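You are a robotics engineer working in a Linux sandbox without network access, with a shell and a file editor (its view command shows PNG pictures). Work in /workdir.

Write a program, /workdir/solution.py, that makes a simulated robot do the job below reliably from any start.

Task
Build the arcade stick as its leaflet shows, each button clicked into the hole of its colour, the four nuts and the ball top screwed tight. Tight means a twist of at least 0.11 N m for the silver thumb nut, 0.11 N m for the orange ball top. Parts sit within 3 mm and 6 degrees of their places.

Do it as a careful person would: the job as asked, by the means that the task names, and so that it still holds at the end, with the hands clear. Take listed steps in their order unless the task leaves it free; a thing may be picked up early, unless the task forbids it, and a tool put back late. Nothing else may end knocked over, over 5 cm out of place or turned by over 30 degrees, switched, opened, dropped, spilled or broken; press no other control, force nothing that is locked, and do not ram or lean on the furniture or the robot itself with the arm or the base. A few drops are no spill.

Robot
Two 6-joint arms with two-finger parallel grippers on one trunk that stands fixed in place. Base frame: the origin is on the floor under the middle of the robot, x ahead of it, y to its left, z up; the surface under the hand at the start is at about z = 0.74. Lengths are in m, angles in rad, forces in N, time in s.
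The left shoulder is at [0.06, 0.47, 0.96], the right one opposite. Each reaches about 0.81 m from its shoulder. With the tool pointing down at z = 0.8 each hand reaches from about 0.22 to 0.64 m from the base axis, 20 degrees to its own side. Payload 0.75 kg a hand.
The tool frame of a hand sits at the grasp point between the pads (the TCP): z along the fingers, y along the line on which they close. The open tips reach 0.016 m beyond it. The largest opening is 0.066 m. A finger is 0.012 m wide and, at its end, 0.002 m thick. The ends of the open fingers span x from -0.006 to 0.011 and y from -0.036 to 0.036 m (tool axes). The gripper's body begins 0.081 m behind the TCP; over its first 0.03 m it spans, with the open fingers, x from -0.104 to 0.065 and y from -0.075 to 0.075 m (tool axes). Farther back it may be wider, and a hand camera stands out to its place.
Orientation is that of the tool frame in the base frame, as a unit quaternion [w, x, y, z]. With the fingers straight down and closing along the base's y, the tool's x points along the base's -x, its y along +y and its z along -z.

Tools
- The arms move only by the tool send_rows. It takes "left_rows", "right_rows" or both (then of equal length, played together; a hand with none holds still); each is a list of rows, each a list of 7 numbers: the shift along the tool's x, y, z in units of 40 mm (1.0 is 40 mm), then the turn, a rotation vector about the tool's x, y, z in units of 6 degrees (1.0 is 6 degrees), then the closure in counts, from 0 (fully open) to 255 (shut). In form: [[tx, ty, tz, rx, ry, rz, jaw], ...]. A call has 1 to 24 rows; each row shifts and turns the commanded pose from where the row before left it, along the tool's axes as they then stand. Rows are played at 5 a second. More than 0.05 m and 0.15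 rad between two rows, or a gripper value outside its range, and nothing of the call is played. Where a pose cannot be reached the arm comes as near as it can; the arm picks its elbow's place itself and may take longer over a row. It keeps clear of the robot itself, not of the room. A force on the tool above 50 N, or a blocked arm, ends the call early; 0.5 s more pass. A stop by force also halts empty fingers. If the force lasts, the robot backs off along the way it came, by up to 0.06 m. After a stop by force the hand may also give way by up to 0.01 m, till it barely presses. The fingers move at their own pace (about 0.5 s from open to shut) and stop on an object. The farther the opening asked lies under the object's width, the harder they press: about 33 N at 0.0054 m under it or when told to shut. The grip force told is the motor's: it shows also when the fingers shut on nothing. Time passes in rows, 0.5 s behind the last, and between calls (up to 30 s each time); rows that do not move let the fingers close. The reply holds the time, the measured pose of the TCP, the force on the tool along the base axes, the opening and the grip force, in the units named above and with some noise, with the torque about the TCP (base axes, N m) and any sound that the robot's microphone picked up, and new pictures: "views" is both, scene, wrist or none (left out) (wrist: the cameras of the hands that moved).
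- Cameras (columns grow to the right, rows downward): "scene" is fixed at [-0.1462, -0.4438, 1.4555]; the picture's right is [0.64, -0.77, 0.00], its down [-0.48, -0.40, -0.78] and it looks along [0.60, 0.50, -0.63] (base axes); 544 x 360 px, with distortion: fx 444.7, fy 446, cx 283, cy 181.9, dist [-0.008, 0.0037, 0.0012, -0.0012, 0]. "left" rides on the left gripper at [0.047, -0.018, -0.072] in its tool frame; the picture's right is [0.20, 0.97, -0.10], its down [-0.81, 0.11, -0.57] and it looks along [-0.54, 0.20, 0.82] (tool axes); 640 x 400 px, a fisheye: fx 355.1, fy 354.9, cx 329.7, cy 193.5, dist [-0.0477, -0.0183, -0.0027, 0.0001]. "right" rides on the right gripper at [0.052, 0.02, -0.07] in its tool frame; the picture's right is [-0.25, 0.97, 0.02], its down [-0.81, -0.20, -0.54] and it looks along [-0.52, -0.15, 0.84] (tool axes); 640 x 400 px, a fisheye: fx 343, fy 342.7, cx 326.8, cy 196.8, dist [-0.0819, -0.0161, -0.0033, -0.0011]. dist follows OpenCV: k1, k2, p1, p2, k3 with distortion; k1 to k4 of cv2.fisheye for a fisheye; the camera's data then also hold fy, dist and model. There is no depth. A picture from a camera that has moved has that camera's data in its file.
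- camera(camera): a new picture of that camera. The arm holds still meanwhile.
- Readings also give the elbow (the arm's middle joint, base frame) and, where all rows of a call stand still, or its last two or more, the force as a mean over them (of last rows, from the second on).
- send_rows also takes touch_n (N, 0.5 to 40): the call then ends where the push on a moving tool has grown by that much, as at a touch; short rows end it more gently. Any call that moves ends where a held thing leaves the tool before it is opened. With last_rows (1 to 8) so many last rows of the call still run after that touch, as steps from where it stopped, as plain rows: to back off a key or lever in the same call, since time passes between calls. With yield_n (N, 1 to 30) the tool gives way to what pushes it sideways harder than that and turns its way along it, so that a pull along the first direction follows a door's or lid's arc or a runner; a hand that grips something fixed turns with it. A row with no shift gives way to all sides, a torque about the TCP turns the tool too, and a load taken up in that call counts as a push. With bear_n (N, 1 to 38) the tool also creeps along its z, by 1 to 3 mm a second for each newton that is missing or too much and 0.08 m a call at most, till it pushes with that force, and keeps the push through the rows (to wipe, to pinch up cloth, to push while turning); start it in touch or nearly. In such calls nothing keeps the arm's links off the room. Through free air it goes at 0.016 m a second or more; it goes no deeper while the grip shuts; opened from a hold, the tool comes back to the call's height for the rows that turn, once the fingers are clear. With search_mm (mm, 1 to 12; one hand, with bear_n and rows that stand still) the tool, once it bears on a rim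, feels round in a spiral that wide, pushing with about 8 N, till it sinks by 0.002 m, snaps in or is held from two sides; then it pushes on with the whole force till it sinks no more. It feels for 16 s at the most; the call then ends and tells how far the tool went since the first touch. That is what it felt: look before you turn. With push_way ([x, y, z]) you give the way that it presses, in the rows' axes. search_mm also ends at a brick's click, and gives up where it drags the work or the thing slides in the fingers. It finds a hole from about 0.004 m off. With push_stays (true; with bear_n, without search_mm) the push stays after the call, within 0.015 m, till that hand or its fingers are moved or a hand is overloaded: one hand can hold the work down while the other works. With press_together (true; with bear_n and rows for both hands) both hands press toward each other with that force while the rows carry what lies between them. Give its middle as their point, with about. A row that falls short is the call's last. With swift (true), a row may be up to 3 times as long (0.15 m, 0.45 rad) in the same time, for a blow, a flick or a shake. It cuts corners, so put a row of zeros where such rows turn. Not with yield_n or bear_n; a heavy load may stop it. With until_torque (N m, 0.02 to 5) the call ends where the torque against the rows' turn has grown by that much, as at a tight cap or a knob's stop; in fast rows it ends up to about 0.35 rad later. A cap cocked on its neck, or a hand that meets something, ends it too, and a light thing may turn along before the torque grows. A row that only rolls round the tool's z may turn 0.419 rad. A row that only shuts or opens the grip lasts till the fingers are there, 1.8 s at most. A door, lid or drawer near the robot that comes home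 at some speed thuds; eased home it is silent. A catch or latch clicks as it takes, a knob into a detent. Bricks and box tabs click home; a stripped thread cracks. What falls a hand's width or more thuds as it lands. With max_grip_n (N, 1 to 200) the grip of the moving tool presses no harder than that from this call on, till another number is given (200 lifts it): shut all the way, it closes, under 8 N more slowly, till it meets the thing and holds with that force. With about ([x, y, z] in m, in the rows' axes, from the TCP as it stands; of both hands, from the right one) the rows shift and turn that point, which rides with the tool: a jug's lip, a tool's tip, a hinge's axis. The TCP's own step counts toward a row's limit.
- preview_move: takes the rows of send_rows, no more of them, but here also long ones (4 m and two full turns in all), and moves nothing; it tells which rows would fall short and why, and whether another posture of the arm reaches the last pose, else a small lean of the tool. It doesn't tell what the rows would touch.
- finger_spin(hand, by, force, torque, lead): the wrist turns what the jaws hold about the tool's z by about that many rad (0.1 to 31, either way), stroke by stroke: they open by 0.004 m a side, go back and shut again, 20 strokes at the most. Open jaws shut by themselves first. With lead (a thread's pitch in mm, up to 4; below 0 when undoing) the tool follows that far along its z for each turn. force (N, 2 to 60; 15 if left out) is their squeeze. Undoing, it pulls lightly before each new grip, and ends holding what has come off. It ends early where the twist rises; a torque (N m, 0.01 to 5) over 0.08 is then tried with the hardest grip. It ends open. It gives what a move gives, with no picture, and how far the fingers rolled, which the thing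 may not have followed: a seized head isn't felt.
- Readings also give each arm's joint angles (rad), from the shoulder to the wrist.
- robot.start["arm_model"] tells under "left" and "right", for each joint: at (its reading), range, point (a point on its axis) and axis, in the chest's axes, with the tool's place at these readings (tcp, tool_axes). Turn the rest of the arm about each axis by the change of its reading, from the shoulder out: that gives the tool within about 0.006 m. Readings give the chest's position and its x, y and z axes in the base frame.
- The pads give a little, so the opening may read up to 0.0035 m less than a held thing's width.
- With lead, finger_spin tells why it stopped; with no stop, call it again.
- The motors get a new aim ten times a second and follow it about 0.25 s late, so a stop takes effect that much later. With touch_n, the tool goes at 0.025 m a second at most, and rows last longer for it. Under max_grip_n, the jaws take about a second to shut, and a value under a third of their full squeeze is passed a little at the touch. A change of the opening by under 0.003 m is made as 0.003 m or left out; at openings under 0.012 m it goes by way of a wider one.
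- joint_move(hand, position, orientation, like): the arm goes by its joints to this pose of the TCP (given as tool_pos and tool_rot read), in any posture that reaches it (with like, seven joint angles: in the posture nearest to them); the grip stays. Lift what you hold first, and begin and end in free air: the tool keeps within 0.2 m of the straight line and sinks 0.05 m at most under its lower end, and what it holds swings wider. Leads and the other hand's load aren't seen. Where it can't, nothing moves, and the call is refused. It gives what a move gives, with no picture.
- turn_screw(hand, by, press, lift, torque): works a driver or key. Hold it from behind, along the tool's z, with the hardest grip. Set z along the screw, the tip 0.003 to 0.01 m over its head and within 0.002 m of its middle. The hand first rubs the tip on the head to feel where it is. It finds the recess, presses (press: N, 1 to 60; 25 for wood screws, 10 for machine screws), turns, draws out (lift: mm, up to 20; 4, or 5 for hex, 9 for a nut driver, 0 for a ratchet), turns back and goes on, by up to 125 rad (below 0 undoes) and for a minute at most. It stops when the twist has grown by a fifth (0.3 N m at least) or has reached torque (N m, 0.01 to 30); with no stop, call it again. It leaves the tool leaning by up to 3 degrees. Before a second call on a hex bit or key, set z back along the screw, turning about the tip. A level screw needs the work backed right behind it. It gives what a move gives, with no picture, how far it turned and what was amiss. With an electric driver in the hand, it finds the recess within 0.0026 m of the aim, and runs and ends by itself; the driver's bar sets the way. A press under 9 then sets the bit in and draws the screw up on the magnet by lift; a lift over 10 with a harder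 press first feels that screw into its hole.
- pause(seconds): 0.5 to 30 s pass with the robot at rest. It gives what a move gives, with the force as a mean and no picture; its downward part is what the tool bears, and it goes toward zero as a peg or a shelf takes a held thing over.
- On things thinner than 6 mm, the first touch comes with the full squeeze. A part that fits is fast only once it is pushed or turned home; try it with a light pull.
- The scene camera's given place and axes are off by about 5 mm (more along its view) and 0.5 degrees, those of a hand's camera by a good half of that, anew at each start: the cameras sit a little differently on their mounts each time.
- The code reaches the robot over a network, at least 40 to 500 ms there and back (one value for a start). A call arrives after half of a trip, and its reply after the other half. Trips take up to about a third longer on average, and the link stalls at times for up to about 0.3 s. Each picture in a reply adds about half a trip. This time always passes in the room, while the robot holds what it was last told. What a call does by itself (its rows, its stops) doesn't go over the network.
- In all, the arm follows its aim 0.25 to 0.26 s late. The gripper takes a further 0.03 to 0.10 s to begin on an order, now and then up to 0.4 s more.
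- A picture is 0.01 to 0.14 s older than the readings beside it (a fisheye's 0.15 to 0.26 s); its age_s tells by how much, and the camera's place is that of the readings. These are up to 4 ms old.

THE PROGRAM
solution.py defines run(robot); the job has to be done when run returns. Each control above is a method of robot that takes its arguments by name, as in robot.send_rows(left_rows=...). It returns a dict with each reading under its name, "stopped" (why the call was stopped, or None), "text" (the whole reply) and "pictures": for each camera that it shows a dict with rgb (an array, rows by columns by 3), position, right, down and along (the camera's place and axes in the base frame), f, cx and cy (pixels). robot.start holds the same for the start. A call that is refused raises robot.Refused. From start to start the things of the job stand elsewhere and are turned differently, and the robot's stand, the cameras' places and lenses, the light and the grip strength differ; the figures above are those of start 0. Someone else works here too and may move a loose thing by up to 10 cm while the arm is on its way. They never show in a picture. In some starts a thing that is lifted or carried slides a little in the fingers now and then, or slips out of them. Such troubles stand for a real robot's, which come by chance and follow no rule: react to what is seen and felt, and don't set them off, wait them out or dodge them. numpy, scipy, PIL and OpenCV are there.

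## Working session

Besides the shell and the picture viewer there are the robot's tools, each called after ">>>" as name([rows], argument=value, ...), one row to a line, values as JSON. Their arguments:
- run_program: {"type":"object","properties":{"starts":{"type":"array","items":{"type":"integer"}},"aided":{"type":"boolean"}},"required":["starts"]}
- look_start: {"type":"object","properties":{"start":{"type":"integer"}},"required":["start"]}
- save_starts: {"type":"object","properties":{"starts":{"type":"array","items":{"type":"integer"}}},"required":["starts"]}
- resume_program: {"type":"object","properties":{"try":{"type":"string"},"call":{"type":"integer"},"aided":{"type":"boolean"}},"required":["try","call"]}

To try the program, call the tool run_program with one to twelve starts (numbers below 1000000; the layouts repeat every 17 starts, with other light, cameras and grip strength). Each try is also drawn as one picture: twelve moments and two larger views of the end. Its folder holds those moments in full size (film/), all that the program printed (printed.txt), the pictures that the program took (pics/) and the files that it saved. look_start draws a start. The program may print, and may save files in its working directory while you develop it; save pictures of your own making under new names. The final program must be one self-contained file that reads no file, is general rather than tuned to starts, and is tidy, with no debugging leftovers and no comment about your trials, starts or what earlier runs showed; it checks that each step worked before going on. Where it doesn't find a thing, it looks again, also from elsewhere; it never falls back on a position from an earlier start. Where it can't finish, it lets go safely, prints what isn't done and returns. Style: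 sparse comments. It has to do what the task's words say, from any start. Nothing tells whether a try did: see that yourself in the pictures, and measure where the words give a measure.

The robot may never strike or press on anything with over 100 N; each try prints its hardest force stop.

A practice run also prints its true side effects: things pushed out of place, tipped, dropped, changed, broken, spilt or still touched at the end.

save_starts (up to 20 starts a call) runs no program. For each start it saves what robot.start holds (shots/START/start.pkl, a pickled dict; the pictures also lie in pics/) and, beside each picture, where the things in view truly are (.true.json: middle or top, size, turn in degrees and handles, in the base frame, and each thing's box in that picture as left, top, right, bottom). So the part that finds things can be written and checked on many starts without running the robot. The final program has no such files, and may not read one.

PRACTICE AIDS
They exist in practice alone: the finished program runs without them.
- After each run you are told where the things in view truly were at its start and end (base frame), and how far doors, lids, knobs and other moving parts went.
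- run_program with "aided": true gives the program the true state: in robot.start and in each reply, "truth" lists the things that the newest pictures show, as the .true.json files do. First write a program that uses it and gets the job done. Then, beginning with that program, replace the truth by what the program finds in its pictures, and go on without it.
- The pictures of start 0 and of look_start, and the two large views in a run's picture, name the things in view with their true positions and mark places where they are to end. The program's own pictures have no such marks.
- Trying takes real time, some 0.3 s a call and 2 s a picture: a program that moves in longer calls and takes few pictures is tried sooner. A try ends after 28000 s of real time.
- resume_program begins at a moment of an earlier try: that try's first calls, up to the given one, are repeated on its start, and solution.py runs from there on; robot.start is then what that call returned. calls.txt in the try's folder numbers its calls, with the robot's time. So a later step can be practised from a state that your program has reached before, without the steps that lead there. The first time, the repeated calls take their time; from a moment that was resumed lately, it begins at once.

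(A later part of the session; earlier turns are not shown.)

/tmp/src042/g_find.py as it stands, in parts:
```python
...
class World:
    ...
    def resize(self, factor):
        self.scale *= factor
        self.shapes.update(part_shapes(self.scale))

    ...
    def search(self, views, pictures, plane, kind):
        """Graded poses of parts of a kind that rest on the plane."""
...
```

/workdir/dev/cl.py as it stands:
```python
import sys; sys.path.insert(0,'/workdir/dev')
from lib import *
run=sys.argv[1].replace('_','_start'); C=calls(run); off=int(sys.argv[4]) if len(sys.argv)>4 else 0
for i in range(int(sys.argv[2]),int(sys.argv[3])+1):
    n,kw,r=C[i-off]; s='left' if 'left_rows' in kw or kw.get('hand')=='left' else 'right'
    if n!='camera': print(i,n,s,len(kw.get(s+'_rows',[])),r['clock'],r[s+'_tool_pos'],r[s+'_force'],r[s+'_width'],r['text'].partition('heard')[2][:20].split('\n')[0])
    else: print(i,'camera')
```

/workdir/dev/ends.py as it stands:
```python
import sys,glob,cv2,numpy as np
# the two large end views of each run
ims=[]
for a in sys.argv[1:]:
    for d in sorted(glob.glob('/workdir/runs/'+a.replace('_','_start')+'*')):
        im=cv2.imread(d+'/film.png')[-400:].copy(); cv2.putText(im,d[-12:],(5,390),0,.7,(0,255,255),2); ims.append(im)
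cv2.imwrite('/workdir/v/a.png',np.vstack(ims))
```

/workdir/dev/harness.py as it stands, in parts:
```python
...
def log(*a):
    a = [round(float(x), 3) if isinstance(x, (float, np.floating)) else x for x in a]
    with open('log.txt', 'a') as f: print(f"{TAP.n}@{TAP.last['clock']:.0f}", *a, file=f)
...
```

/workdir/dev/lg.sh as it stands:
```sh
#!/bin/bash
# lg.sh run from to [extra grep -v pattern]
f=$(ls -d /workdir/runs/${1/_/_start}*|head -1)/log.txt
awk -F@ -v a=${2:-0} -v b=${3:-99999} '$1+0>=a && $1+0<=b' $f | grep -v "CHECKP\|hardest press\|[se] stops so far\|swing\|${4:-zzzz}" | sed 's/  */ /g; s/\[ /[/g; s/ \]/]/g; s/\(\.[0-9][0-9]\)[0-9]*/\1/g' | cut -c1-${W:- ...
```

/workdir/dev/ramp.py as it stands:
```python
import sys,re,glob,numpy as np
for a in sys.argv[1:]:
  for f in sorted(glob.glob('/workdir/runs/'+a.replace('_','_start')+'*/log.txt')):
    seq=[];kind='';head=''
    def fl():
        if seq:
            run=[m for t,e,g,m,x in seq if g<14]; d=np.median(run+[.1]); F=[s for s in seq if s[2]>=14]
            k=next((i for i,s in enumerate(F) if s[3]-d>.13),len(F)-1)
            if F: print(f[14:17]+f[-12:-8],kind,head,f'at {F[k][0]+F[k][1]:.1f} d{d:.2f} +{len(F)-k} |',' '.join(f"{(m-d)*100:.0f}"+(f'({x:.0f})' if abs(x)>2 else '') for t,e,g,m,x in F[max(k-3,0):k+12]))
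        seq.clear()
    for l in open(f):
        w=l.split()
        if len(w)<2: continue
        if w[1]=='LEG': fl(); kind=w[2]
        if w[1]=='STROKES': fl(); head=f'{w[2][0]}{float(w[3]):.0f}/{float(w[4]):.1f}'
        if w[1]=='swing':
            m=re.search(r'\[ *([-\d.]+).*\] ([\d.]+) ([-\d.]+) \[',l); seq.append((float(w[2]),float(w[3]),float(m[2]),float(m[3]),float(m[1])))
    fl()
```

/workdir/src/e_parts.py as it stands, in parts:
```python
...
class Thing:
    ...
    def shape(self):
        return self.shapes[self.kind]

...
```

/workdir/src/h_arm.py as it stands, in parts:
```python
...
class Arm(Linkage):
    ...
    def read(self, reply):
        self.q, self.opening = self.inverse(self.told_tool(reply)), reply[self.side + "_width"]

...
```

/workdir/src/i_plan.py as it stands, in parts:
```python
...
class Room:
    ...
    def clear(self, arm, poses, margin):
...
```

>>> run_program(starts=[158,154,170,171,172,173])

```text
start 158: the program ran to its end; ended at 1784 s after 942 calls; force stops 0; side effects: none; picture: runs/044_start158/film.png
truly, at the start (base frame, m): encoder board middle [0.519, -0.206, 0.761], turned -101.0 degrees; lever unit middle [0.624, 0.03, 0.789], turned -129.0 degrees; control panel middle [0.525, 0.379, 0.763], turned 149.0 degrees; shaft sleeve middle [0.36, -0.006, 0.763], turned -3.0 degrees; dust washer middle [0.351, 0.122, 0.756], turned 86.0 degrees; silver thumb nut middle [0.374, 0.17, 0.754], turned 138.0 degrees; silver thumb nut middle [0.334, 0.285, 0.754], turned 28.0 degrees; silver thumb nut middle [0.413, 0.282, 0.754], turned -178.0 degrees; silver thumb nut middle [0.381, 0.254, 0.754], turned 81.0 degrees; red arcade button middle [0.466, -0.194, 0.762], turned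 97.0 degrees; red arcade button middle [0.324, 0.216, 0.762], turned 141.0 degrees; yellow arcade button middle [0.305, 0.071, 0.762], turned -134.0 degrees; yellow arcade button middle [0.298, -0.194, 0.762], turned -85.0 degrees; green arcade button middle [0.47, -0.262, 0.762], turned 150.0 degrees; green arcade button middle [0.404, -0.243, 0.762], turned 147.0 degrees; blue arcade button middle [0.238, -0.201, 0.762], turned 115.0 degrees
truly, at the end (base frame, m): control panel middle [0.498, 0.116, 0.794], turned -102.0 degrees; shaft sleeve middle [0.512, 0.186, 0.807], turned 37.0 degrees; dust washer middle [0.512, 0.186, 0.796], turned 158.0 degrees; silver thumb nut middle [0.54, -0.005, 0.802], turned -162.0 degrees; silver thumb nut middle [0.457, 0.236, 0.802], turned -145.0 degrees; silver thumb nut middle [0.412, 0.021, 0.802], turned -39.0 degrees; silver thumb nut middle [0.584, 0.21, 0.802], turned -164.0 degrees; red arcade button middle [0.474, 0.141, 0.79], turned 147.0 degrees; red arcade button middle [0.511, 0.133, 0.79], turned 148.0 degrees; yellow arcade button middle [0.516, 0.096, 0.79], turned -145.0 degrees; yellow arcade button middle [0.479, 0.103, 0.79], turned -47.0 degrees; green arcade button middle [0.509, 0.06, 0.79], turned 88.0 degrees; green arcade button middle [0.471, 0.068, 0.79], turned 65.0 degrees; blue arcade button middle [0.46, 0.034, 0.79], turned -16.0 degrees; blue arcade button middle [0.497, 0.026, 0.79], turned 52.0 degrees; small start button middle [0.549, 0.07, 0.79], turned -121.0 degrees
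The nut is tight at 0.27 N m.
The nut is tight at 0.26 N m.
The nut is tight at 0.22 N m.
The nut is tight at 0.23 N m.
The ball is tight at 0.41 N m.

start 154: the program ran to its end; ended at 2592 s after 1248 calls; force stops 0; side effects: none; picture: runs/044_start154/film.png
truly, at the start (base frame, m): encoder board middle [0.553, -0.33, 0.757], turned -103.0 degrees; lever unit middle [0.589, -0.221, 0.783], turned -108.0 degrees; control panel middle [0.574, 0.232, 0.758], turned -16.0 degrees; shaft sleeve middle [0.404, 0.216, 0.759], turned -120.0 degrees; dust washer middle [0.401, -0.008, 0.752], turned 86.0 degrees; silver thumb nut middle [0.424, -0.049, 0.75], turned -53.0 degrees; silver thumb nut middle [0.359, 0.019, 0.75], turned -129.0 degrees; silver thumb nut middle [0.526, 0.14, 0.75], turned -103.0 degrees; silver thumb nut middle [0.442, 0.053, 0.75], turned 101.0 degrees; red arcade button middle [0.322, -0.157, 0.757], turned -58.0 degrees; red arcade button middle [0.491, -0.357, 0.757], turned -33.0 degrees; yellow arcade button middle [0.416, -0.191, 0.757], turned 102.0 degrees; yellow arcade button middle [0.372, -0.315, 0.757], turned -177.0 degrees; green arcade button middle [0.439, -0.439, 0.749], turned -61.0 degrees; green arcade button middle [0.318, -0.401, 0.749], turned -21.0 degrees; blue arcade button middle [0.511, -0.21, 0.757], turned 138.0 degrees
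truly, at the end (base frame, m): control panel middle [0.54, -0.015, 0.788], turned -102.0 degrees; shaft sleeve middle [0.556, 0.053, 0.801], turned -46.0 degrees; dust washer middle [0.556, 0.052, 0.791], turned 143.0 degrees; silver thumb nut middle [0.58, -0.132, 0.796], turned 58.0 degrees; silver thumb nut middle [0.457, -0.106, 0.796], turned 20.0 degrees; silver thumb nut middle [0.624, 0.075, 0.796], turned 146.0 degrees; silver thumb nut middle [0.502, 0.101, 0.796], turned -173.0 degrees; red arcade button middle [0.518, 0.01, 0.784], turned 96.0 degrees; red arcade button middle [0.554, 0.002, 0.784], turned -90.0 degrees; yellow arcade button middle [0.558, -0.034, 0.784], turned -147.0 degrees; yellow arcade button middle [0.522, -0.027, 0.784], turned 122.0 degrees; green arcade button middle [0.551, -0.068, 0.784], turned 57.0 degrees; green arcade button middle [0.515, -0.061, 0.784], turned 89.0 degrees; blue arcade button middle [0.54, -0.101, 0.784], turned 167.0 degrees; blue arcade button middle [0.504, -0.094, 0.784], turned -72.0 degrees; small start button middle [0.59, -0.059, 0.784], turned 124.0 degrees
Setback: the lever is not where it was
The nut is tight at 0.20 N m.
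The nut is tight at 0.22 N m.
The nut is tight at 0.25 N m.
The nut is tight at 0.24 N m.
Setback: the red button is not in its hole
Setback: the red button did not get over its place
Setback: the red button did not go in
Setback: the fingers missed the red button
Setback: the red button did not click
Setback: the red button did not click
Setback: the ball did not go in
The ball is tight at 0.29 N m.

start 170: the program ran to its end; ended at 1973 s after 879 calls; force stops 0; side effects: none; picture: runs/044_start170/film.png
truly, at the start (base frame, m): encoder board middle [0.571, -0.243, 0.762], turned 83.0 degrees; lever unit middle [0.647, -0.029, 0.789], turned -78.0 degrees; control panel middle [0.512, 0.344, 0.763], turned -5.0 degrees; shaft sleeve middle [0.394, 0.003, 0.764], turned 1.0 degrees; dust washer middle [0.368, 0.063, 0.757], turned -110.0 degrees; silver thumb nut middle [0.356, 0.27, 0.755], turned 30.0 degrees; silver thumb nut middle [0.312, -0.096, 0.755], turned -94.0 degrees; silver thumb nut middle [0.414, 0.096, 0.755], turned 57.0 degrees; silver thumb nut middle [0.396, 0.18, 0.755], turned -134.0 degrees; red arcade button middle [0.509, -0.362, 0.754], turned -25.0 degrees; red arcade button middle [0.43, -0.105, 0.762], turned -9.0 degrees; yellow arcade button middle [0.338, 0.166, 0.762], turned 128.0 degrees; yellow arcade button middle [0.41, -0.347, 0.754], turned 73.0 degrees; green arcade button middle [0.404, -0.063, 0.762], turned 76.0 degrees; green arcade button middle [0.307, -0.198, 0.762], turned -104.0 degrees; blue arcade button middle [0.45, -0.168, 0.762], turned 100.0 degrees
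truly, at the end (base frame, m): control panel middle [0.521, 0.078, 0.794], turned -94.0 degrees; shaft sleeve middle [0.526, 0.15, 0.807], turned 17.0 degrees; dust washer middle [0.526, 0.15, 0.796], turned -52.0 degrees; silver thumb nut middle [0.465, 0.192, 0.802], turned 20.0 degrees; silver thumb nut middle [0.451, -0.026, 0.802], turned 103.0 degrees; silver thumb nut middle [0.579, -0.034, 0.802], turned 55.0 degrees; silver thumb nut middle [0.593, 0.183, 0.802], turned -135.0 degrees; red arcade button middle [0.495, 0.1, 0.79], turned 27.0 degrees; red arcade button middle [0.532, 0.097, 0.79], turned -32.0 degrees; yellow arcade button middle [0.542, 0.061, 0.79], turned -145.0 degrees; yellow arcade button middle [0.504, 0.063, 0.79], turned 30.0 degrees; green arcade button middle [0.54, 0.025, 0.79], turned 34.0 degrees; green arcade button middle [0.502, 0.027, 0.79], turned 176.0 degrees; blue arcade button middle [0.496, -0.008, 0.79], turned 27.0 degrees; blue arcade button middle [0.533, -0.01, 0.79], turned 118.0 degrees; small start button middle [0.578, 0.04, 0.79], turned -79.0 degrees
Setback: the right arm: stopped in row 1 (right hand): the held thing left the tool; the commanded pose is now the measured one
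Setback: the nut is not where it was
The nut is tight at 0.33 N m.
The nut is tight at 0.22 N m.
The nut is tight at 0.23 N m.
The nut is tight at 0.37 N m.
The ball is tight at 0.43 N m.

start 171: the program ran to its end; ended at 1723 s after 934 calls; force stops 0; side effects: none; picture: runs/044_start171/film.png
truly, at the start (base frame, m): encoder board middle [0.552, -0.33, 0.757], turned -103.0 degrees; lever unit middle [0.588, -0.221, 0.783], turned -108.0 degrees; control panel middle [0.574, 0.232, 0.758], turned -16.0 degrees; shaft sleeve middle [0.404, 0.215, 0.759], turned -120.0 degrees; dust washer middle [0.401, -0.008, 0.752], turned 86.0 degrees; silver thumb nut middle [0.424, -0.05, 0.75], turned -53.0 degrees; silver thumb nut middle [0.359, 0.019, 0.75], turned -129.0 degrees; silver thumb nut middle [0.526, 0.139, 0.75], turned -103.0 degrees; silver thumb nut middle [0.442, 0.053, 0.75], turned 101.0 degrees; red arcade button middle [0.322, -0.157, 0.757], turned -58.0 degrees; red arcade button middle [0.491, -0.357, 0.757], turned -33.0 degrees; yellow arcade button middle [0.416, -0.191, 0.757], turned 102.0 degrees; yellow arcade button middle [0.372, -0.315, 0.757], turned -177.0 degrees; green arcade button middle [0.438, -0.439, 0.749], turned -61.0 degrees; green arcade button middle [0.318, -0.401, 0.749], turned -21.0 degrees; blue arcade button middle [0.511, -0.21, 0.757], turned 138.0 degrees
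truly, at the end (base frame, m): control panel middle [0.539, -0.015, 0.788], turned -101.0 degrees; shaft sleeve middle [0.553, 0.053, 0.801], turned -42.0 degrees; dust washer middle [0.553, 0.053, 0.791], turned 134.0 degrees; silver thumb nut middle [0.581, -0.131, 0.796], turned 112.0 degrees; silver thumb nut middle [0.458, -0.108, 0.796], turned 19.0 degrees; silver thumb nut middle [0.621, 0.077, 0.796], turned 126.0 degrees; silver thumb nut middle [0.498, 0.101, 0.796], turned -121.0 degrees; red arcade button middle [0.516, 0.009, 0.784], turned 17.0 degrees; red arcade button middle [0.552, 0.002, 0.784], turned -86.0 degrees; yellow arcade button middle [0.557, -0.034, 0.784], turned -162.0 degrees; yellow arcade button middle [0.521, -0.027, 0.784], turned 107.0 degrees; green arcade button middle [0.55, -0.069, 0.784], turned 68.0 degrees; green arcade button middle [0.514, -0.062, 0.784], turned 89.0 degrees; blue arcade button middle [0.54, -0.102, 0.784], turned 147.0 degrees; blue arcade button middle [0.504, -0.095, 0.784], turned -67.0 degrees; small start button middle [0.59, -0.058, 0.784], turned 119.0 degrees
The nut is tight at 0.26 N m.
The nut is tight at 0.28 N m.
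The nut is tight at 0.27 N m.
The nut is tight at 0.23 N m.
The ball is tight at 0.59 N m.

start 172: the program ran to its end; ended at 1741 s after 980 calls; force stops 0; side effects: none; picture: runs/044_start172/film.png
truly, at the start (base frame, m): encoder board middle [0.546, -0.125, 0.752], turned -89.0 degrees; lever unit middle [0.617, -0.15, 0.779], turned -62.0 degrees; control panel middle [0.429, 0.424, 0.754], turned 2.0 degrees; shaft sleeve middle [0.469, 0.032, 0.754], turned -132.0 degrees; dust washer middle [0.316, 0.148, 0.748], turned -118.0 degrees; silver thumb nut middle [0.268, 0.354, 0.746], turned 44.0 degrees; silver thumb nut middle [0.323, 0.197, 0.746], turned -133.0 degrees; silver thumb nut middle [0.358, 0.236, 0.746], turned -114.0 degrees; silver thumb nut middle [0.35, 0.178, 0.746], turned 84.0 degrees; red arcade button middle [0.52, -0.204, 0.745], turned -169.0 degrees; red arcade button middle [0.4, 0.009, 0.753], turned -163.0 degrees; yellow arcade button middle [0.339, 0.068, 0.753], turned -70.0 degrees; yellow arcade button middle [0.368, -0.055, 0.753], turned -29.0 degrees; green arcade button middle [0.312, 0.022, 0.753], turned -5.0 degrees; green arcade button middle [0.456, -0.143, 0.753], turned 80.0 degrees; blue arcade button middle [0.41, -0.275, 0.745], turned 142.0 degrees
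truly, at the end (base frame, m): control panel middle [0.45, 0.178, 0.784], turned -92.0 degrees; shaft sleeve middle [0.453, 0.248, 0.796], turned -92.0 degrees; dust washer middle [0.452, 0.247, 0.786], turned -65.0 degrees; silver thumb nut middle [0.509, 0.071, 0.792], turned 42.0 degrees; silver thumb nut middle [0.516, 0.281, 0.792], turned 109.0 degrees; silver thumb nut middle [0.392, 0.285, 0.792], turned -73.0 degrees; silver thumb nut middle [0.385, 0.075, 0.792], turned -81.0 degrees; red arcade button middle [0.424, 0.198, 0.78], turned -88.0 degrees; red arcade button middle [0.461, 0.197, 0.78], turned -148.0 degrees; yellow arcade button middle [0.471, 0.163, 0.78], turned -126.0 degrees; yellow arcade button middle [0.435, 0.164, 0.78], turned 2.0 degrees; green arcade button middle [0.47, 0.128, 0.78], turned -7.0 degrees; green arcade button middle [0.434, 0.129, 0.78], turned 131.0 degrees; blue arcade button middle [0.429, 0.095, 0.78], turned -126.0 degrees; blue arcade button middle [0.465, 0.094, 0.78], turned -102.0 degrees; small start button middle [0.507, 0.144, 0.78], turned 138.0 degrees
Setback: the nut is not where it was
The nut is tight at 0.21 N m.
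The nut is tight at 0.27 N m.
The nut is tight at 0.23 N m.
The nut is tight at 0.27 N m.
The ball is tight at 0.48 N m.

start 173: the program ran to its end; ended at 2000 s after 1004 calls; force stops 0; side effects: none; picture: runs/044_start173/film.png
truly, at the start (base frame, m): encoder board middle [0.552, -0.181, 0.75], turned -135.0 degrees; lever unit middle [0.642, 0.069, 0.776], turned 112.0 degrees; control panel middle [0.521, 0.374, 0.752], turned 173.0 degrees; shaft sleeve middle [0.293, -0.042, 0.745], turned -6.0 degrees; dust washer middle [0.379, 0.121, 0.746], turned -109.0 degrees; silver thumb nut middle [0.318, 0.142, 0.738], turned -96.0 degrees; silver thumb nut middle [0.332, 0.306, 0.737], turned -150.0 degrees; silver thumb nut middle [0.462, 0.282, 0.744], turned -35.0 degrees; silver thumb nut middle [0.413, 0.142, 0.744], turned 166.0 degrees; red arcade button middle [0.5, -0.297, 0.743], turned 167.0 degrees; red arcade button middle [0.332, -0.032, 0.751], turned -50.0 degrees; yellow arcade button middle [0.396, -0.034, 0.751], turned 180.0 degrees; yellow arcade button middle [0.469, -0.142, 0.751], turned -156.0 degrees; green arcade button middle [0.301, -0.151, 0.751], turned 11.0 degrees; green arcade button middle [0.325, -0.262, 0.743], turned 74.0 degrees; blue arcade button middle [0.356, -0.235, 0.744], turned 176.0 degrees
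truly, at the end (base frame, m): control panel middle [0.518, 0.127, 0.781], turned -97.0 degrees; dust washer middle [0.526, 0.194, 0.783], turned -52.0 degrees; silver thumb nut middle [0.471, 0.237, 0.789], turned -151.0 degrees; silver thumb nut middle [0.444, 0.034, 0.789], turned 152.0 degrees; silver thumb nut middle [0.564, 0.018, 0.789], turned -99.0 degrees; silver thumb nut middle [0.591, 0.222, 0.789], turned 26.0 degrees; red arcade button middle [0.495, 0.149, 0.777], turned -122.0 degrees; red arcade button middle [0.53, 0.145, 0.777], turned -49.0 degrees; yellow arcade button middle [0.537, 0.11, 0.777], turned -176.0 degrees; yellow arcade button middle [0.501, 0.115, 0.777], turned -118.0 degrees; green arcade button middle [0.497, 0.081, 0.777], turned 51.0 degrees; green arcade button middle [0.532, 0.077, 0.777], turned 92.0 degrees; blue arcade button middle [0.489, 0.049, 0.777], turned -58.0 degrees; blue arcade button middle [0.524, 0.044, 0.777], turned 98.0 degrees; small start button middle [0.569, 0.089, 0.777], turned -166.0 degrees; orange ball top middle [0.527, 0.195, 0.825], turned 15.0 degrees
The nut is tight at 0.33 N m.
The nut is tight at 0.28 N m.
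Setback: the nut is not where it was
The nut is tight at 0.34 N m.
The nut is tight at 0.37 N m.
Setback: the fingers did not get down to the green button
The ball is tight at 0.24 N m.
```

```bash
cd /workdir; python3 dev/ramp.py 044; grep -n "SETBACK" runs/044*/log.txt | cut -c1-110; python3 dev/ends.py 044_158 044_154 044_170 044_171 044_172 044_173
```

```text
044t154 nut r24/2.2 at 35.3 d0.10 +3 | -12 13 11 19 20 20
044t154 nut l32/0.7 at 32.8 d0.09 +3 | -10 8 22 24 22
044t154 nut r0/5.7 at 34.7 d0.09 +4 | -4 0 9 17 16 23 26
044t154 nut l0/5.7 at 35.9 d0.10 +3 | 2 0 4 20 26 23
044t154 ball l32/1.9 at 43.9 d0.11 +6 | -4 5 3 24(2) 5(3) 14 9(-2) 23(-2) 27
044t158 nut r40/1.6 at 41.1 d0.11 +36 | 3 3 -6 15 19 9 25 18 19 19 13 6 3(-2) 12 0
044t158 nut l8/2.8 at 41.7 d0.10 +5 | 0 -1 7 17 8 -15 22 26
044t158 nut l0/5.8 at 42.3 d0.12 +4 | 0 -5 2 16 16 24 21
044t158 nut l0/5.7 at 41.3 d0.08 +3 | 6 6 6(2) 21 26 25(2)
044t158 ball l0/5.7 at 35.1 d0.08 +3 | 1 7 12 14 21 42
044t170 nut r40/1.5 at 32.3 d0.07 +7 | 25 28 20 20 9 12 33
044t170 nut l16/2.4 at 32.3 d0.12 +3 | 28 32 22
044t170 nut r8/2.9 at 34.7 d0.11 +4 | 10 10 10 18 18 16 22
044t170 nut l0/5.7 at 32.6 d0.09 +3 | 7 26 32 39
044t170 ball l0/5.7 at 31.7 d0.09 +2 | 3 6 38 44
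044t171 nut r24/2.2 at 35.2 d0.08 +4 | 6 6 12 16 20 22 26
044t171 nut l40/0.7 at 35.6 d0.11 +11 | 7 8 4 24 11 25 20 3 15 16 11 11 16 28
044t171 nut r0/5.7 at 34.7 d0.10 +3 | -3 1 9 20 26 26
044t171 nut l0/5.7 at 34.7 d0.10 +6 | 2 1 0 14 18 19 20 22 24
044t171 ball l32/1.9 at 43.9 d0.12 +2 | -8 -14 1 52 57
044t172 nut l24/2.3 at 45.1 d0.10 +4 | 0 -6 -3 15 24 21(-2) 21(-2)
044t172 nut l0/5.8 at 45.8 d0.12 +5 | 4 9 12 15 19 13 16 25
044t172 nut l0/5.7 at 46.1 d0.09 +5 | 2 1 5 21 14 20 22 23
044t172 nut l0/5.7 at 46.4 d0.10 +3 | -5 -2 4 17 26 26
044t172 ball l0/5.7 at 32.3 d0.10 +3 | -7 4 6 15 14 47
044t173 nut l40/1.5 at 37.4 d0.11 +4 | 11 10 -1 15 10 15 33
044t173 nut l8/2.9 at 39.7 d0.10 +6 | 1 -1 6 14 11 5 19 25 29
044t173 nut l0/5.7 at 39.8 d0.10 +8 | -1 -1 6 23 21 18 21 13 11 -2 34
044t173 nut l0/5.8 at 39.9 d0.10 +3 | 0 1 9 28 24 37
044t173 ball l0/5.7 at 32.1 d0.08 +2 | 5 13 9 35 25
runs/044_start154/log.txt:25:77@174 SETBACK the lever is not where it was
runs/044_start154/log.txt:327:594@1246 SETBACK the red button is not in its hole
runs/044_start154/log.txt:341:655@1377 SETBACK the red button did not get over its place
runs/044_start154/log.txt:373:707@1487 SETBACK the red button did not go in
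runs/044_start154/log.txt:496:905@1884 SETBACK the fingers missed the red button
runs/044_start154/log.txt:504:957@1996 SETBACK the red button did not click
runs/044_start154/log.txt:510:966@2017 SETBACK the red button did not click
runs/044_start154/log.txt:597:1091@2277 SETBACK the ball did not go in
runs/044_start170/log.txt:28:80@189 SETBACK the right arm: stopped in row 1 (right hand): the held thing left 
runs/044_start170/log.txt:73:189@444 SETBACK the nut is not where it was
runs/044_start172/log.txt:63:147@297 SETBACK the nut is not where it was
runs/044_start173/log.txt:209:346@708 SETBACK the nut is not where it was
runs/044_start173/log.txt:416:697@1388 SETBACK the fingers did not get down to the green button
```

View /workdir/v/a.png

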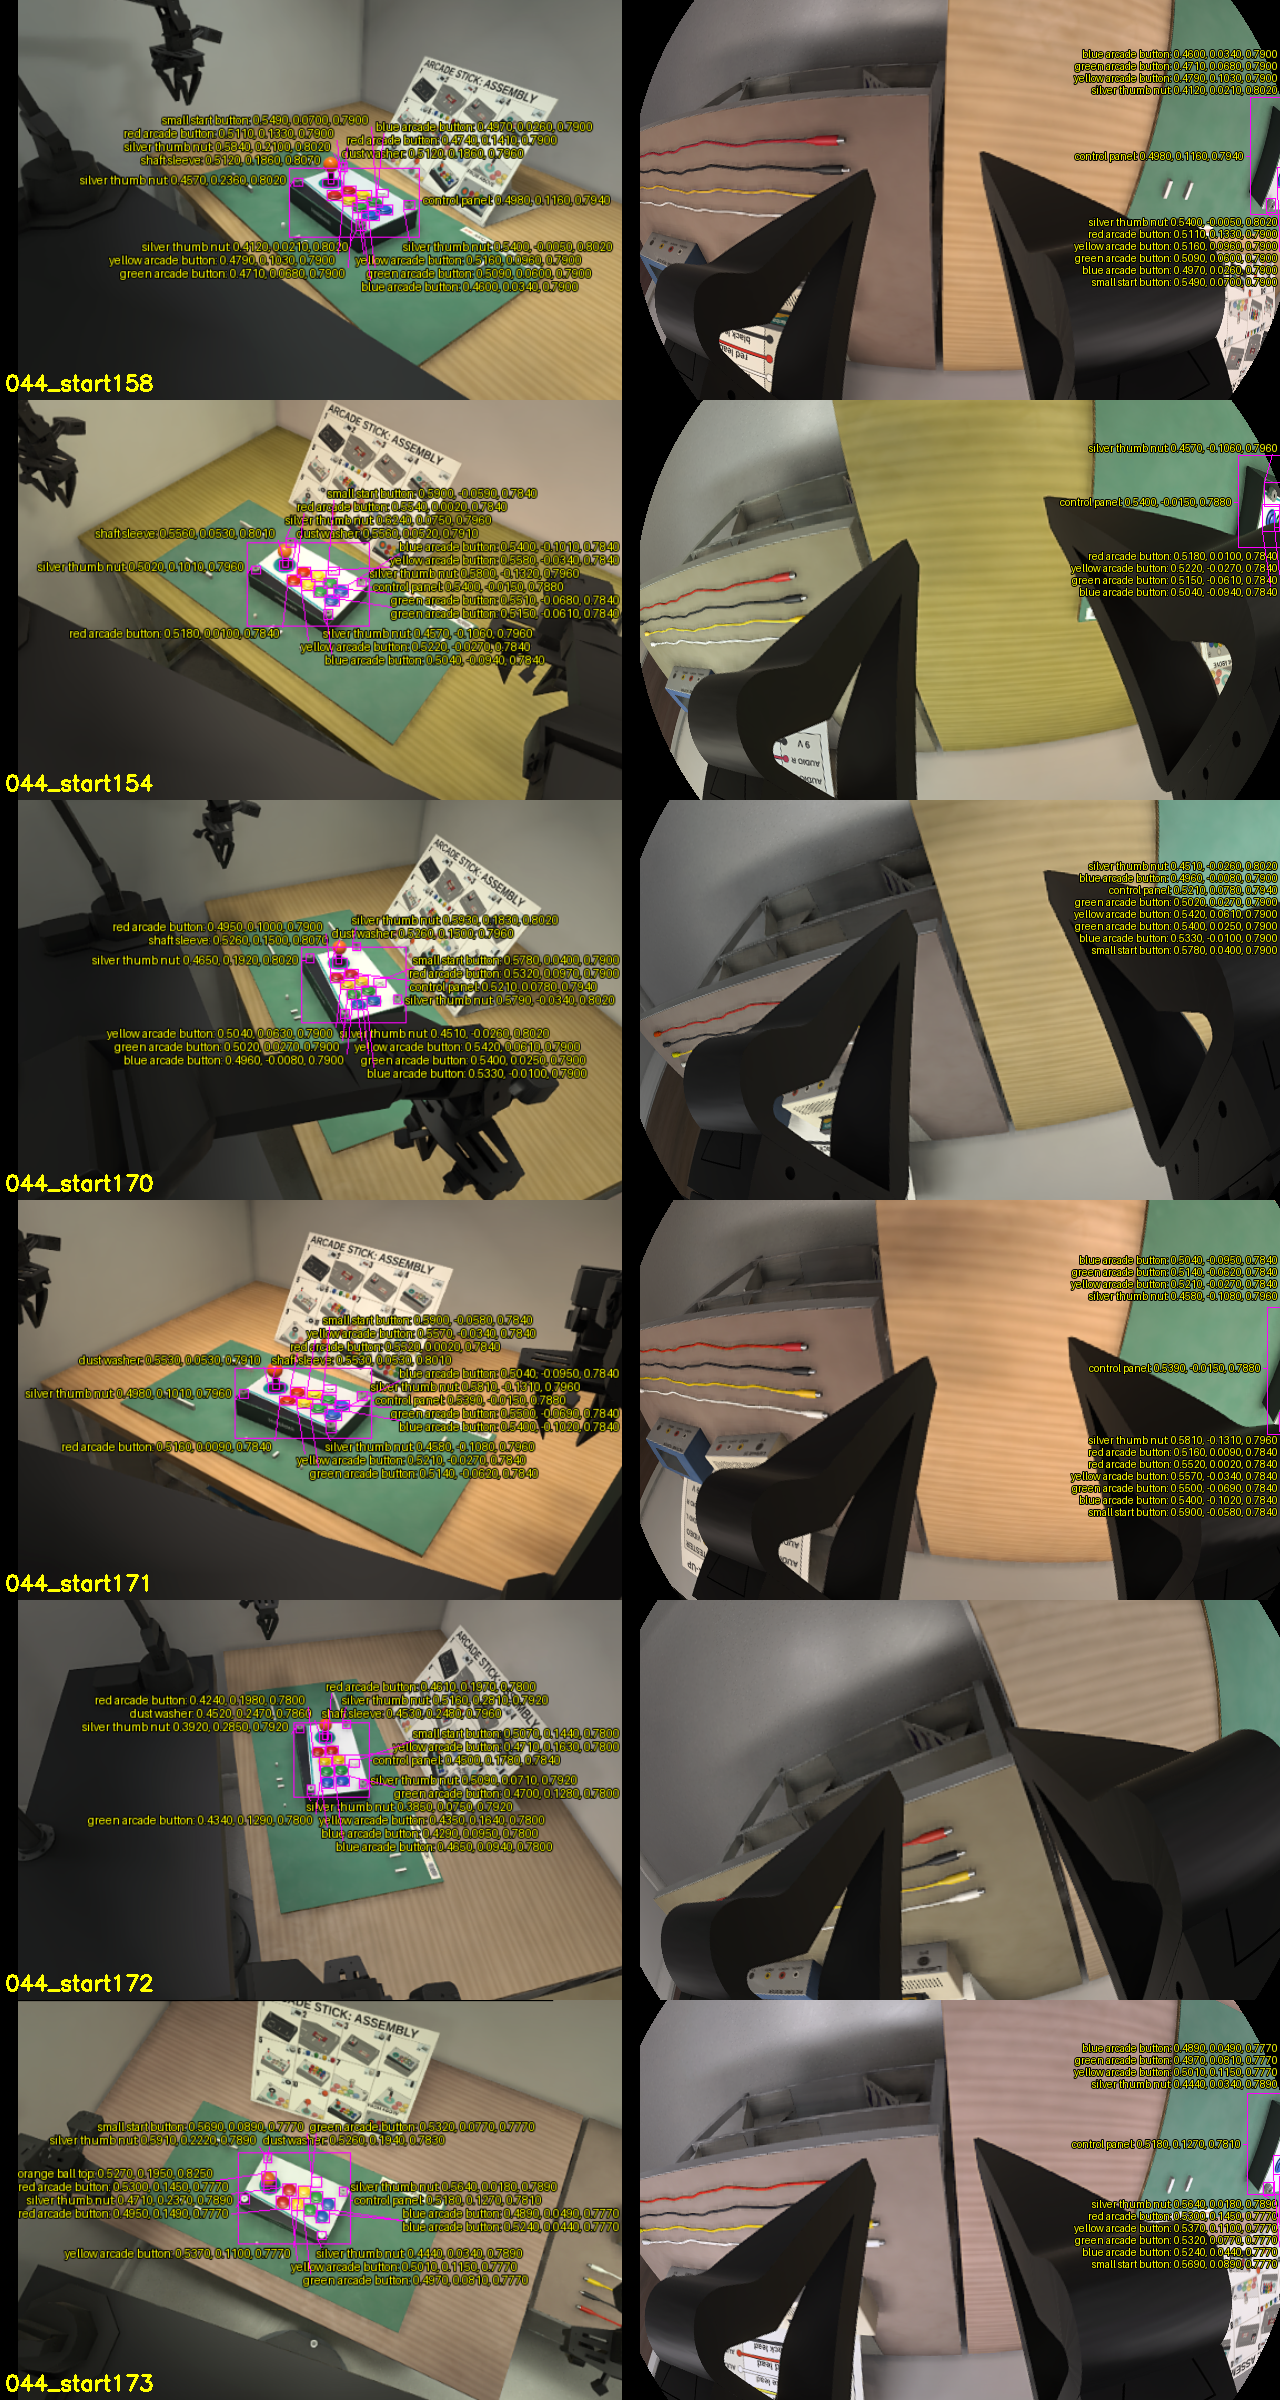

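```bash
cd /workdir && ls runs/044_start173/film runs/044_start173/pics | head -24; python3 - <<'E'
import cv2,glob,numpy as np
F=sorted(glob.glob('/workdir/runs/044_start173/film/*'))
a=[cv2.imread(f) for f in (F[0],F[-3])]
N=sorted(glob.glob('/workdir/runs/044_start173/n*.jpg'))
b=[cv2.resize(cv2.imread(f),(a[0].shape[1],a[0].shape[0])) for f in (N[-7],N[-1])]
a[1]=cv2.resize(a[1],(a[0].shape[1],a[0].shape[0]))
cv2.imwrite('/workdir/v/a.png',np.vstack([np.hstack(a),np.hstack(b)]))
E
W=120 dev/lg.sh 044_154 570 760 'rej \|review'
```

```text
runs/044_start173/film:
00_0s.png
01_44s.png
02_114s.png
03_182s.png
04_292s.png
05_451s.png
06_729s.png
07_907s.png
08_1118s.png
09_1375s.png
10_1691s.png
11_2000s.png

runs/044_start173/pics:
000_left.json
000_left.png
000_right.json
000_right.png
000_scene.json
000_scene.png
004_right.json
004_right.png
007_right.json
570@1198 #37 work panel 0.87/0.62 [0.24 1.07 -0.01] [-0.1 -0. 0.3]
570@1198 LEG red right 32 True [488.51 -352.82 744.51] [549.68 6.51 782.16] 3.06
574@1212 #38 refind red 0.84/1.00 [-0.51 0.89 -0.22] [0. -0.1 -3.5] 0.83
579@1221 gripped red 30.4 31.81 [0.17 -0.5 0.75]
580@1222 rose [0.7 0.58 21.02]
582@1224 #39 hold red 0.94/0.81 [0.51 -0.56 -0.02] [2.8 0.5 -0.1] 0.83 0.94
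584@1229 #40 hold red 0.78/0.81 [0.02 -0. -0.04] [-0. 0. -0.2] 0.77 0.78
584@1229 #41 work panel 0.93/0.42 [-0.65 0. -0.58] [-0. -0.1 0.1]
587@1235 at [-0.7 -0.55 -1.13] 0
588@1236 at [0.17 0.25 -2.14] 0
588@1236 at [0.17 0.25 -2.14] 0
589@1238 at [2.3 1.55 -5.43] 0
589@1238 at [2.3 1.55 -5.43] 0
594@1246 SETBACK the red button is not in its hole
639@1332 fallen? red [(np.float64(0.65), [547.0, 5.0, 785.0], 20)]
639@1332 looked around [('red', [318.0, -154.0, 745.0], 1), ('red', [547.0, 5.0, 785.0], 20)] 20
639@1332 LEG red right 32 True [317.72 -153.41 744.66] [548.64 7.18 782.14] 3.07
642@1353 #42 refind red 0.85/1.00 [0.5 -0.25 -0.53] [0.1 0. 4.4] 0.85
647@1361 gripped red 30.4 31.81 [0.66 -0.79 0.3]
648@1362 rose [0.77 0.22 19.59]
650@1364 #43 hold red 0.73/0.83 [-0. 0.28 -0.57] [0. 0. -0.3] 0.72 0.8
652@1370 #44 hold red 0.83/0.81 [0.63 0.36 -0.73] [2.9 -1.5 1.8] 0.73 0.82
652@1370 #45 work panel 0.84/0.44 [0.43 -0.54 -0.71] [-0.1 -0. 0.]
654@1374 at [8.83 1.45 20.05] 0
655@1377 at [9.53 2.27 19.38] 0
655@1377 SETBACK the red button did not get over its place
661@1390 LEG red right 32 True [319.22 -153.1 744.13] [549.08 6.61 781.41] 3.12
663@1392 #46 refind red 0.82/1.00 [4.3 -4.35 -0.21] [0.1 -0. 2.5] 0.82
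666@1398 gripped red 30.1 31.81 [0.61 0.14 1.]
667@1400 rose [1.43 0.3 20.29]
669@1401 #47 hold red 0.78/0.83 [0.8 -0.1 -0.46] [0. 0. -0.1] 0.78 0.82
671@1407 #48 hold red 0.76/0.83 [0.16 0.14 -0.15] [0. 0. -0.2] 0.76 0.78
671@1407 #49 work panel 0.84/0.54 [-0.12 0.03 -0.1] [-0. -0. -0.]
673@1412 at [5.21 1.38 20.5] 0
674@1414 at [7.53 4.63 19.82] 0
675@1420 >> send_rows heard: snap
675@1420 at [-0.76 -3.16 5.52] 0
678@1424 at [0.77 2.06 5.95] 0
679@1425 at [1.26 2.56 5.76] 0
680@1431 at [1.6 2.45 5.76] 0
683@1434 #50 hold red 0.80/0.79 [-0.44 -0.49 2.83] [-0.3 0. -0.1] 0.71 0.80
683@1434 #51 work panel 0.82/0.54 [0.14 0.25 0.04] [-0. 0. 0.]
686@1440 at [1.67 -0.03 8.61] 0
687@1442 at [2.01 0.8 8.64] 0
688@1447 at [0.39 1.64 8.5] 0
691@1451 at [0.71 2.04 8.55] 0
692@1453 at [2.26 3.58 8.36] 0
693@1458 at [2.04 2.55 8.33] 0
696@1462 #52 hold red 0.83/0.79 [-0. -0.06 0.05] [-0. -0. 0.1] 0.83 0.83
696@1462 #53 work panel 0.81/0.55 [-0.11 -0.04 0.22] [0. -0. 0.]
699@1467 at [-0.89 0.61 8.49] 0
700@1469 at [0.64 1.3 8.3] 0
701@1474 at [-0.24 -0.54 8.02] 0
704@1478 at [3.05 3.45 8.19] 0
705@1480 at [3.53 4.85 8.16] 0
706@1486 at [2.88 4.1 7.82] 0
707@1487 SETBACK the red button did not go in
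713@1500 LEG red right -24 True [323.34 -158.15 743.92] [513.09 14.15 781.53] 2.71
715@1505 #54 refind red 0.96/1.00 [1.1 -0.79 -0.08] [0. 0. 3.9] 0.96
718@1511 gripped red 30.1 31.81 [-0.56 -0.59 1.02]
719@1513 rose [-1.25 -1.12 15.7]
721@1514 #55 hold red 0.97/0.72 [0.01 -0.6 -0.12] [-0. -0. -0.1] 0.96 0.96
723@1520 #56 hold red 0.95/0.72 [0.01 -0. -0.11] [0. 0. -0.2] 0.94 0.94
723@1520 #57 work panel 0.88/0.45 [-0.71 0.4 -0.03] [-0.1 0.1 -0.1]
726@1527 at [-0.73 -1.41 0.09] 0
727@1528 at [-1.01 -0.11 -0.76] 0
728@1534 at [-0.22 -1. -1.32] 0
729@1535 at [0.98 0.88 -1.99] 0
730@1540 at [-0.7 -0.13 -11.07] 0
735@1553 >> send_rows heard: snap
735@1553 pressed 12 [0.25 1.15 0.35] [10.8, 10.9, 13.6] 24
736@1554 LEG yellow right 24 True [411.94 -186.93 744.48] [552.66 -29.12 781.64] 2.50
738@1559 #58 refind yellow 0.89/1.00 [0.17 -0.86 -0.92] [0.1 0. 1.5] 0.89
741@1565 gripped yellow 30.1 31.81 [1.21 -0.22 -0.91]
742@1566 rose [-1.14 0.63 18.]
744@1568 #59 hold yellow 0.80/0.79 [-0.15 -0.61 0.05] [-0. 0. 0.1] 0.80 0.84
746@1574 #60 hold yellow 0.64/0.79 [-0.15 0.03 0.03] [-0. 0. 0.] 0.64 0.66
746@1574 #61 work panel 0.87/0.35 [0.83 -0.66 0.16] [0.2 -0. 0.]
749@1580 at [-0.42 -1.02 -0.94] 0
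750@1581 at [-0.04 -0.84 -0.66] 0
751@1586 at [-0.35 -1.4 -3.71] 0
752@1588 at [-0.02 -0.71 -9.29] 0
752@1588 at [-0.02 -0.71 -9.29] 0
757@1597 >> send_rows heard: snap
757@1597 pressed 12 [-0.38 -0.2 0.33] [4.2, 4.7, 12.9] 24
758@1598 LEG yellow right 24 True [368.35 -311.47 744.31] [517.61 -22.41 781.72] 2.95
```

View /workdir/v/a.png

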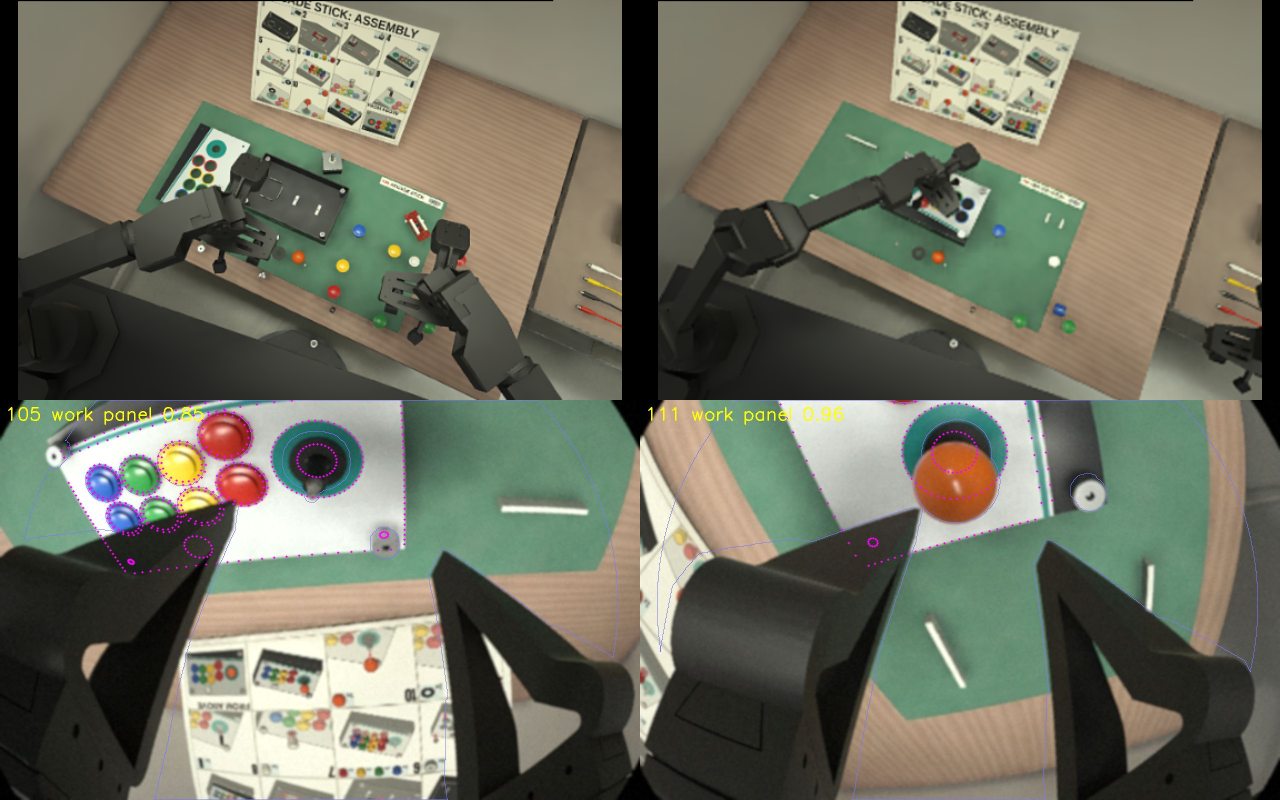

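```bash
cd /workdir && cat > dev/depth.py <<'E'
import sys,re,glob,numpy as np,collections
D=collections.defaultdict(list); B=[]
for f in sorted(glob.glob('/workdir/runs/039*/log.txt')+glob.glob('/workdir/runs/04[02-9]*/log.txt')):
    L=open(f).read().split('\n'); kind=None; ats=[]
    def fl(i):
        if ats:
            nxt=[l for l in L[i:i+12] if 'SETBACK' in l or ' LEG' in l][:1]
            bad=nxt and 'SETBACK' in nxt[0]
            k='button' if kind in('red','green','blue','yellow') else kind
            if bad: B.append((f[14:17]+f[-11:-8],k,[a[2] for a in ats][-6:],ats[-1][:2],nxt[0][-30:]))
            else: D[k].append(ats[-1]+[len(ats)])
        ats.clear()
    for i,l in enumerate(L):
        w=l.split()
        if len(w)<2: continue
        if w[1]=='at':
            a=[float(x) for x in re.search(r'\[(.*)\]',l)[1].split()]
            if not ats or ats[-1]!=a: ats.append(a)
        elif w[1] in('LEG','STROKES','pressed','SETBACK','CHECKPOINT') or 'inspect' in l:
            fl(i)
            if w[1]=='LEG': kind=w[2]
for k,v in D.items():
    v=np.array(v); print(k,len(v),'z pct',np.percentile(v[:,2],[5,50,75,90]).round(1),'top',np.sort(v[:,2])[-9:],'lat',np.percentile(np.hypot(v[:,0],v[:,1]),[50,90,100]).round(1),'n>8',(v[:,3]>8).sum())
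for b in B: print(*b)
E
python3 dev/depth.py; W=130 dev/lg.sh 044_170 66 135 'rej \|review';  W=130 dev/lg.sh 044_173 690 760 'rej \|review' | head -14; python3 dev/cl.py 044_173 694 698;  python3 dev/cl.py 043_162 2254 2258
```

```text
board 30 z pct [-9.5 -8.8 -8.6 -8.4] top [-8.62 -8.56 -8.54 -8.53 -8.49 -8.44 -8.41 -8.1  -8.05] lat [0.7 1.1 1.6] n>8 1
lever 29 z pct [-10.7  -9.6  -9.2  -8.6] top [-9.18 -9.15 -9.03 -8.97 -8.93 -8.62 -8.57 -8.06 -7.99] lat [0.7 1.2 3.3] n>8 0
panel 29 z pct [-13.3 -12.5 -12.2 -11.7] top [-12.23 -12.22 -12.14 -12.06 -11.94 -11.68 -11.65 -11.55 -11.31] lat [0.8 1.4 1.6] n>8 0
nut 116 z pct [-6.7 -5.6 -4.9 -4.6] top [-4.24 -4.23 -4.23 -4.16 -4.01 -3.99 -3.54 -3.39 -2.87] lat [0.8 1.5 1.9] n>8 2
button 223 z pct [-11.6  -9.3  -8.2  -7.1] top [-5.88 -5.82 -5.76 -5.68 -5.56 -5.52 -5.41 -5.18 -5.06] lat [0.5 1.1 5.4] n>8 1
white 28 z pct [-12.3  -8.7  -7.8  -6.7] top [-7.89 -7.85 -7.83 -7.66 -7.21 -6.82 -6.38 -6.16 -5.37] lat [0.8 1.8 2.6] n>8 2
sleeve 28 z pct [-17.5 -15.5 -14.2 -13.6] top [-14.33 -14.25 -14.14 -14.   -13.78 -13.7  -13.38 -12.99 -12.51] lat [0.8 1.7 3.4] n>8 3
washer 27 z pct [-22.4 -20.9 -20.2 -19.6] top [-20.38 -20.3  -20.06 -20.03 -19.66 -19.64 -19.55 -19.39 -18.73] lat [1.  2.2 3.4] n>8 2
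ball 27 z pct [-4.7 -4.  -3.2 -2.8] top [-3.36 -3.18 -3.14 -2.98 -2.97 -2.84 -2.84 -2.72 -2.1 ] lat [1.  2.4 3.8] n>8 2
039123 white [3.54, 3.54, 5.14, 3.74, 3.75, 3.53] [1.36, -0.04] the white button did not go in
039125 lever [2.98, 1.28, 1.32, 4.0, 1.31, 1.39] [0.13, 0.18] ETBACK the lever did not go in
039125 lever [1.52, 0.97, 1.1, 3.22, 0.79, 0.92] [-0.1, 0.07] K the case is not where it was
039125 lever [1.85, 8.2, -0.17, 0.65, 0.47, 5.9] [3.87, -0.4] ETBACK the lever did not go in
039125 lever [14.82, 14.6, 14.59, 14.6, 14.51, 14.65] [2.27, -1.3] ETBACK the lever did not go in
039126 ball [0.25, 0.22, 0.37, 4.6, 0.09, 4.45] [2.71, 0.25] SETBACK the ball did not go in
040139 washer [-4.57, -4.57, 3.02, -4.0, -4.61, -4.69] [2.46, -0.16] TBACK the washer did not go in
042154 panel [25.44, 22.43, 28.14, 19.36, 19.44, 18.97] [0.34, -0.81] d pose is now the measured one
042167 nut [-5.24, -4.14, 4.92, -10.99] [-2.24, 2.99] K the nut is not on its thread
043154 white [1.24, 0.98, 4.21, -0.35, -6.05, -5.55] [-1.64, -1.02] hite button is not in its hole
044154 button [-1.13, -2.14, -5.43] [2.3, 1.55]  red button is not in its hole
044154 button [20.05, 19.38] [9.53, 2.27] ton did not get over its place
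044154 button [8.49, 8.3, 8.02, 8.19, 8.16, 7.82] [2.88, 4.1] K the red button did not go in
044154 ball [-3.41, -3.58, 3.36, 4.84, -0.7, 3.35] [3.51, -1.1] SETBACK the ball did not go in
66@160 at [0.81 -1.02 -4.68] 0
67@161 at [0.65 -0.28 -8.05] 0
67@161 at [0.65 -0.28 -8.05] 0
71@173 #5 work case 0.64/0.52 [3.71 2.64 -2.05] [-0.1 0. 0.1]
71@173 #6 inspect board 0.79/0.98 [-0.69 -1.62 -0.43] [0.8 -1.4 0.7]
71@173 LEG lever right 46 False [643.68 -28.78 749.24] [346. -55. 749.46] 13.52
73@178 #7 refind lever 0.64/0.84 [-0.12 -0.02 -0.12] [-0.1 -0.1 -0.] 0.63
76@184 gripped lever 8.1 8.93 [0.39 0.34 0.41]
77@185 rose [-2.74 -1.56 5.19]
79@187 swung 0.35 0.14 [43.93 -42.82 4.27]
79@187 #8 hold lever 0.15/0.66 [-0.36 -0.51 0.28] [-0.1 0. -4.1] 0.14 0.21
80@189 >> send_rows stopped in row 1 (right hand): the held thing left the tool; the commanded pose is now the measured one
80@189 SETBACK the right arm: stopped in row 1 (right hand): the held thing left the tool; the commanded pose is now the measured 
128@282 fallen? lever []
128@282 looked around [('lever', [645.0, -27.0, 750.0], 1)] 20
128@282 LEG lever right 46 False [644.89 -27.06 749.86] [346. -52. 749.46] 13.25
130@317 #9 refind lever 0.67/0.90 [-0.19 0.47 -0.48] [0.1 -0.1 -0.6] 0.66
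134@324 gripped lever 8.1 8.93 [-1.58 1.03 -0.47]
135@326 rose [-2.37 -1.99 3.37]
690@1375 LEG green left 24 True [302.41 -151.13 739.41] [533.66 77.89 774.74] 2.68
692@1379 #66 refind green 0.52/1.00 [-0.47 0.31 -0.49] [-0. -0.1 5.9] 0.51
697@1388 SETBACK the fingers did not get down to the green button
744@1478 fallen? green []
744@1478 looked around [('green', [327.0, -262.0, 732.0], 2), ('green', [303.0, -152.0, 739.0], 2)] 20
744@1478 LEG green right 0 False [326.49 -262.45 732.44] [388. -37. 736.87] 4.06
746@1487 #67 refind green 0.74/1.00 [0.03 1.27 -0.17] [0.1 -0.3 -6.1] 0.74
749@1493 gripped green 29.3 30.73 [1. -0.56 0.37]
750@1494 rose [0.09 0.25 18.72]
752@1495 #68 hold green 0.77/0.73 [0.25 1. -0.7] [0. -0. -0.1] 0.76 0.77
754@1500 #69 hold green 0.75/0.73 [0.15 0.16 -0.41] [-0. -0. -0.3] 0.74 0.76
754@1500 bare 1.0 0.96
758@1507 LEG green left 16 True [388.37 -36.7 736.87] [533.56 77.62 774.23] 1.23
694 send_rows left 3 1383.2 [0.3029, -0.1448, 0.77] [-4.5, 9.5, 2.1] 0.0448 
695 send_rows left 3 1384.7 [0.3049, -0.1464, 0.7703] [0.7, 0.7, 1.5] 0.0448 
696 send_rows left 3 1386.2 [0.3039, -0.1443, 0.7635] [2.1, -5.9, -1.4] 0.0448 
697 send_rows left 4 1387.7 [0.3052, -0.1493, 0.781] [-2.2, 3.8, 2.6] 0.0448 
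698 send_rows left 5 1389.5 [0.3041, -0.1464, 0.8067] [1.5, -4.6, -4.7] 0.0448 
2254 camera
2255 send_rows left 7 3647.0 [0.435, -0.0884, 0.783] [0.3, -1.5, 2.7] 0.045 
2256 send_rows left 3 3648.3 [0.434, -0.0866, 0.7775] [0.5, -2.0, 2.0] 0.045 
2257 send_rows left 3 3649.7 [0.4356, -0.0903, 0.7831] [-0.4, 0.0, 2.2] 0.045 
2258 send_rows left 5 3651.5 [0.4353, -0.0891, 0.8134] [8.3, -14.9, -4.1] 0.045 
```

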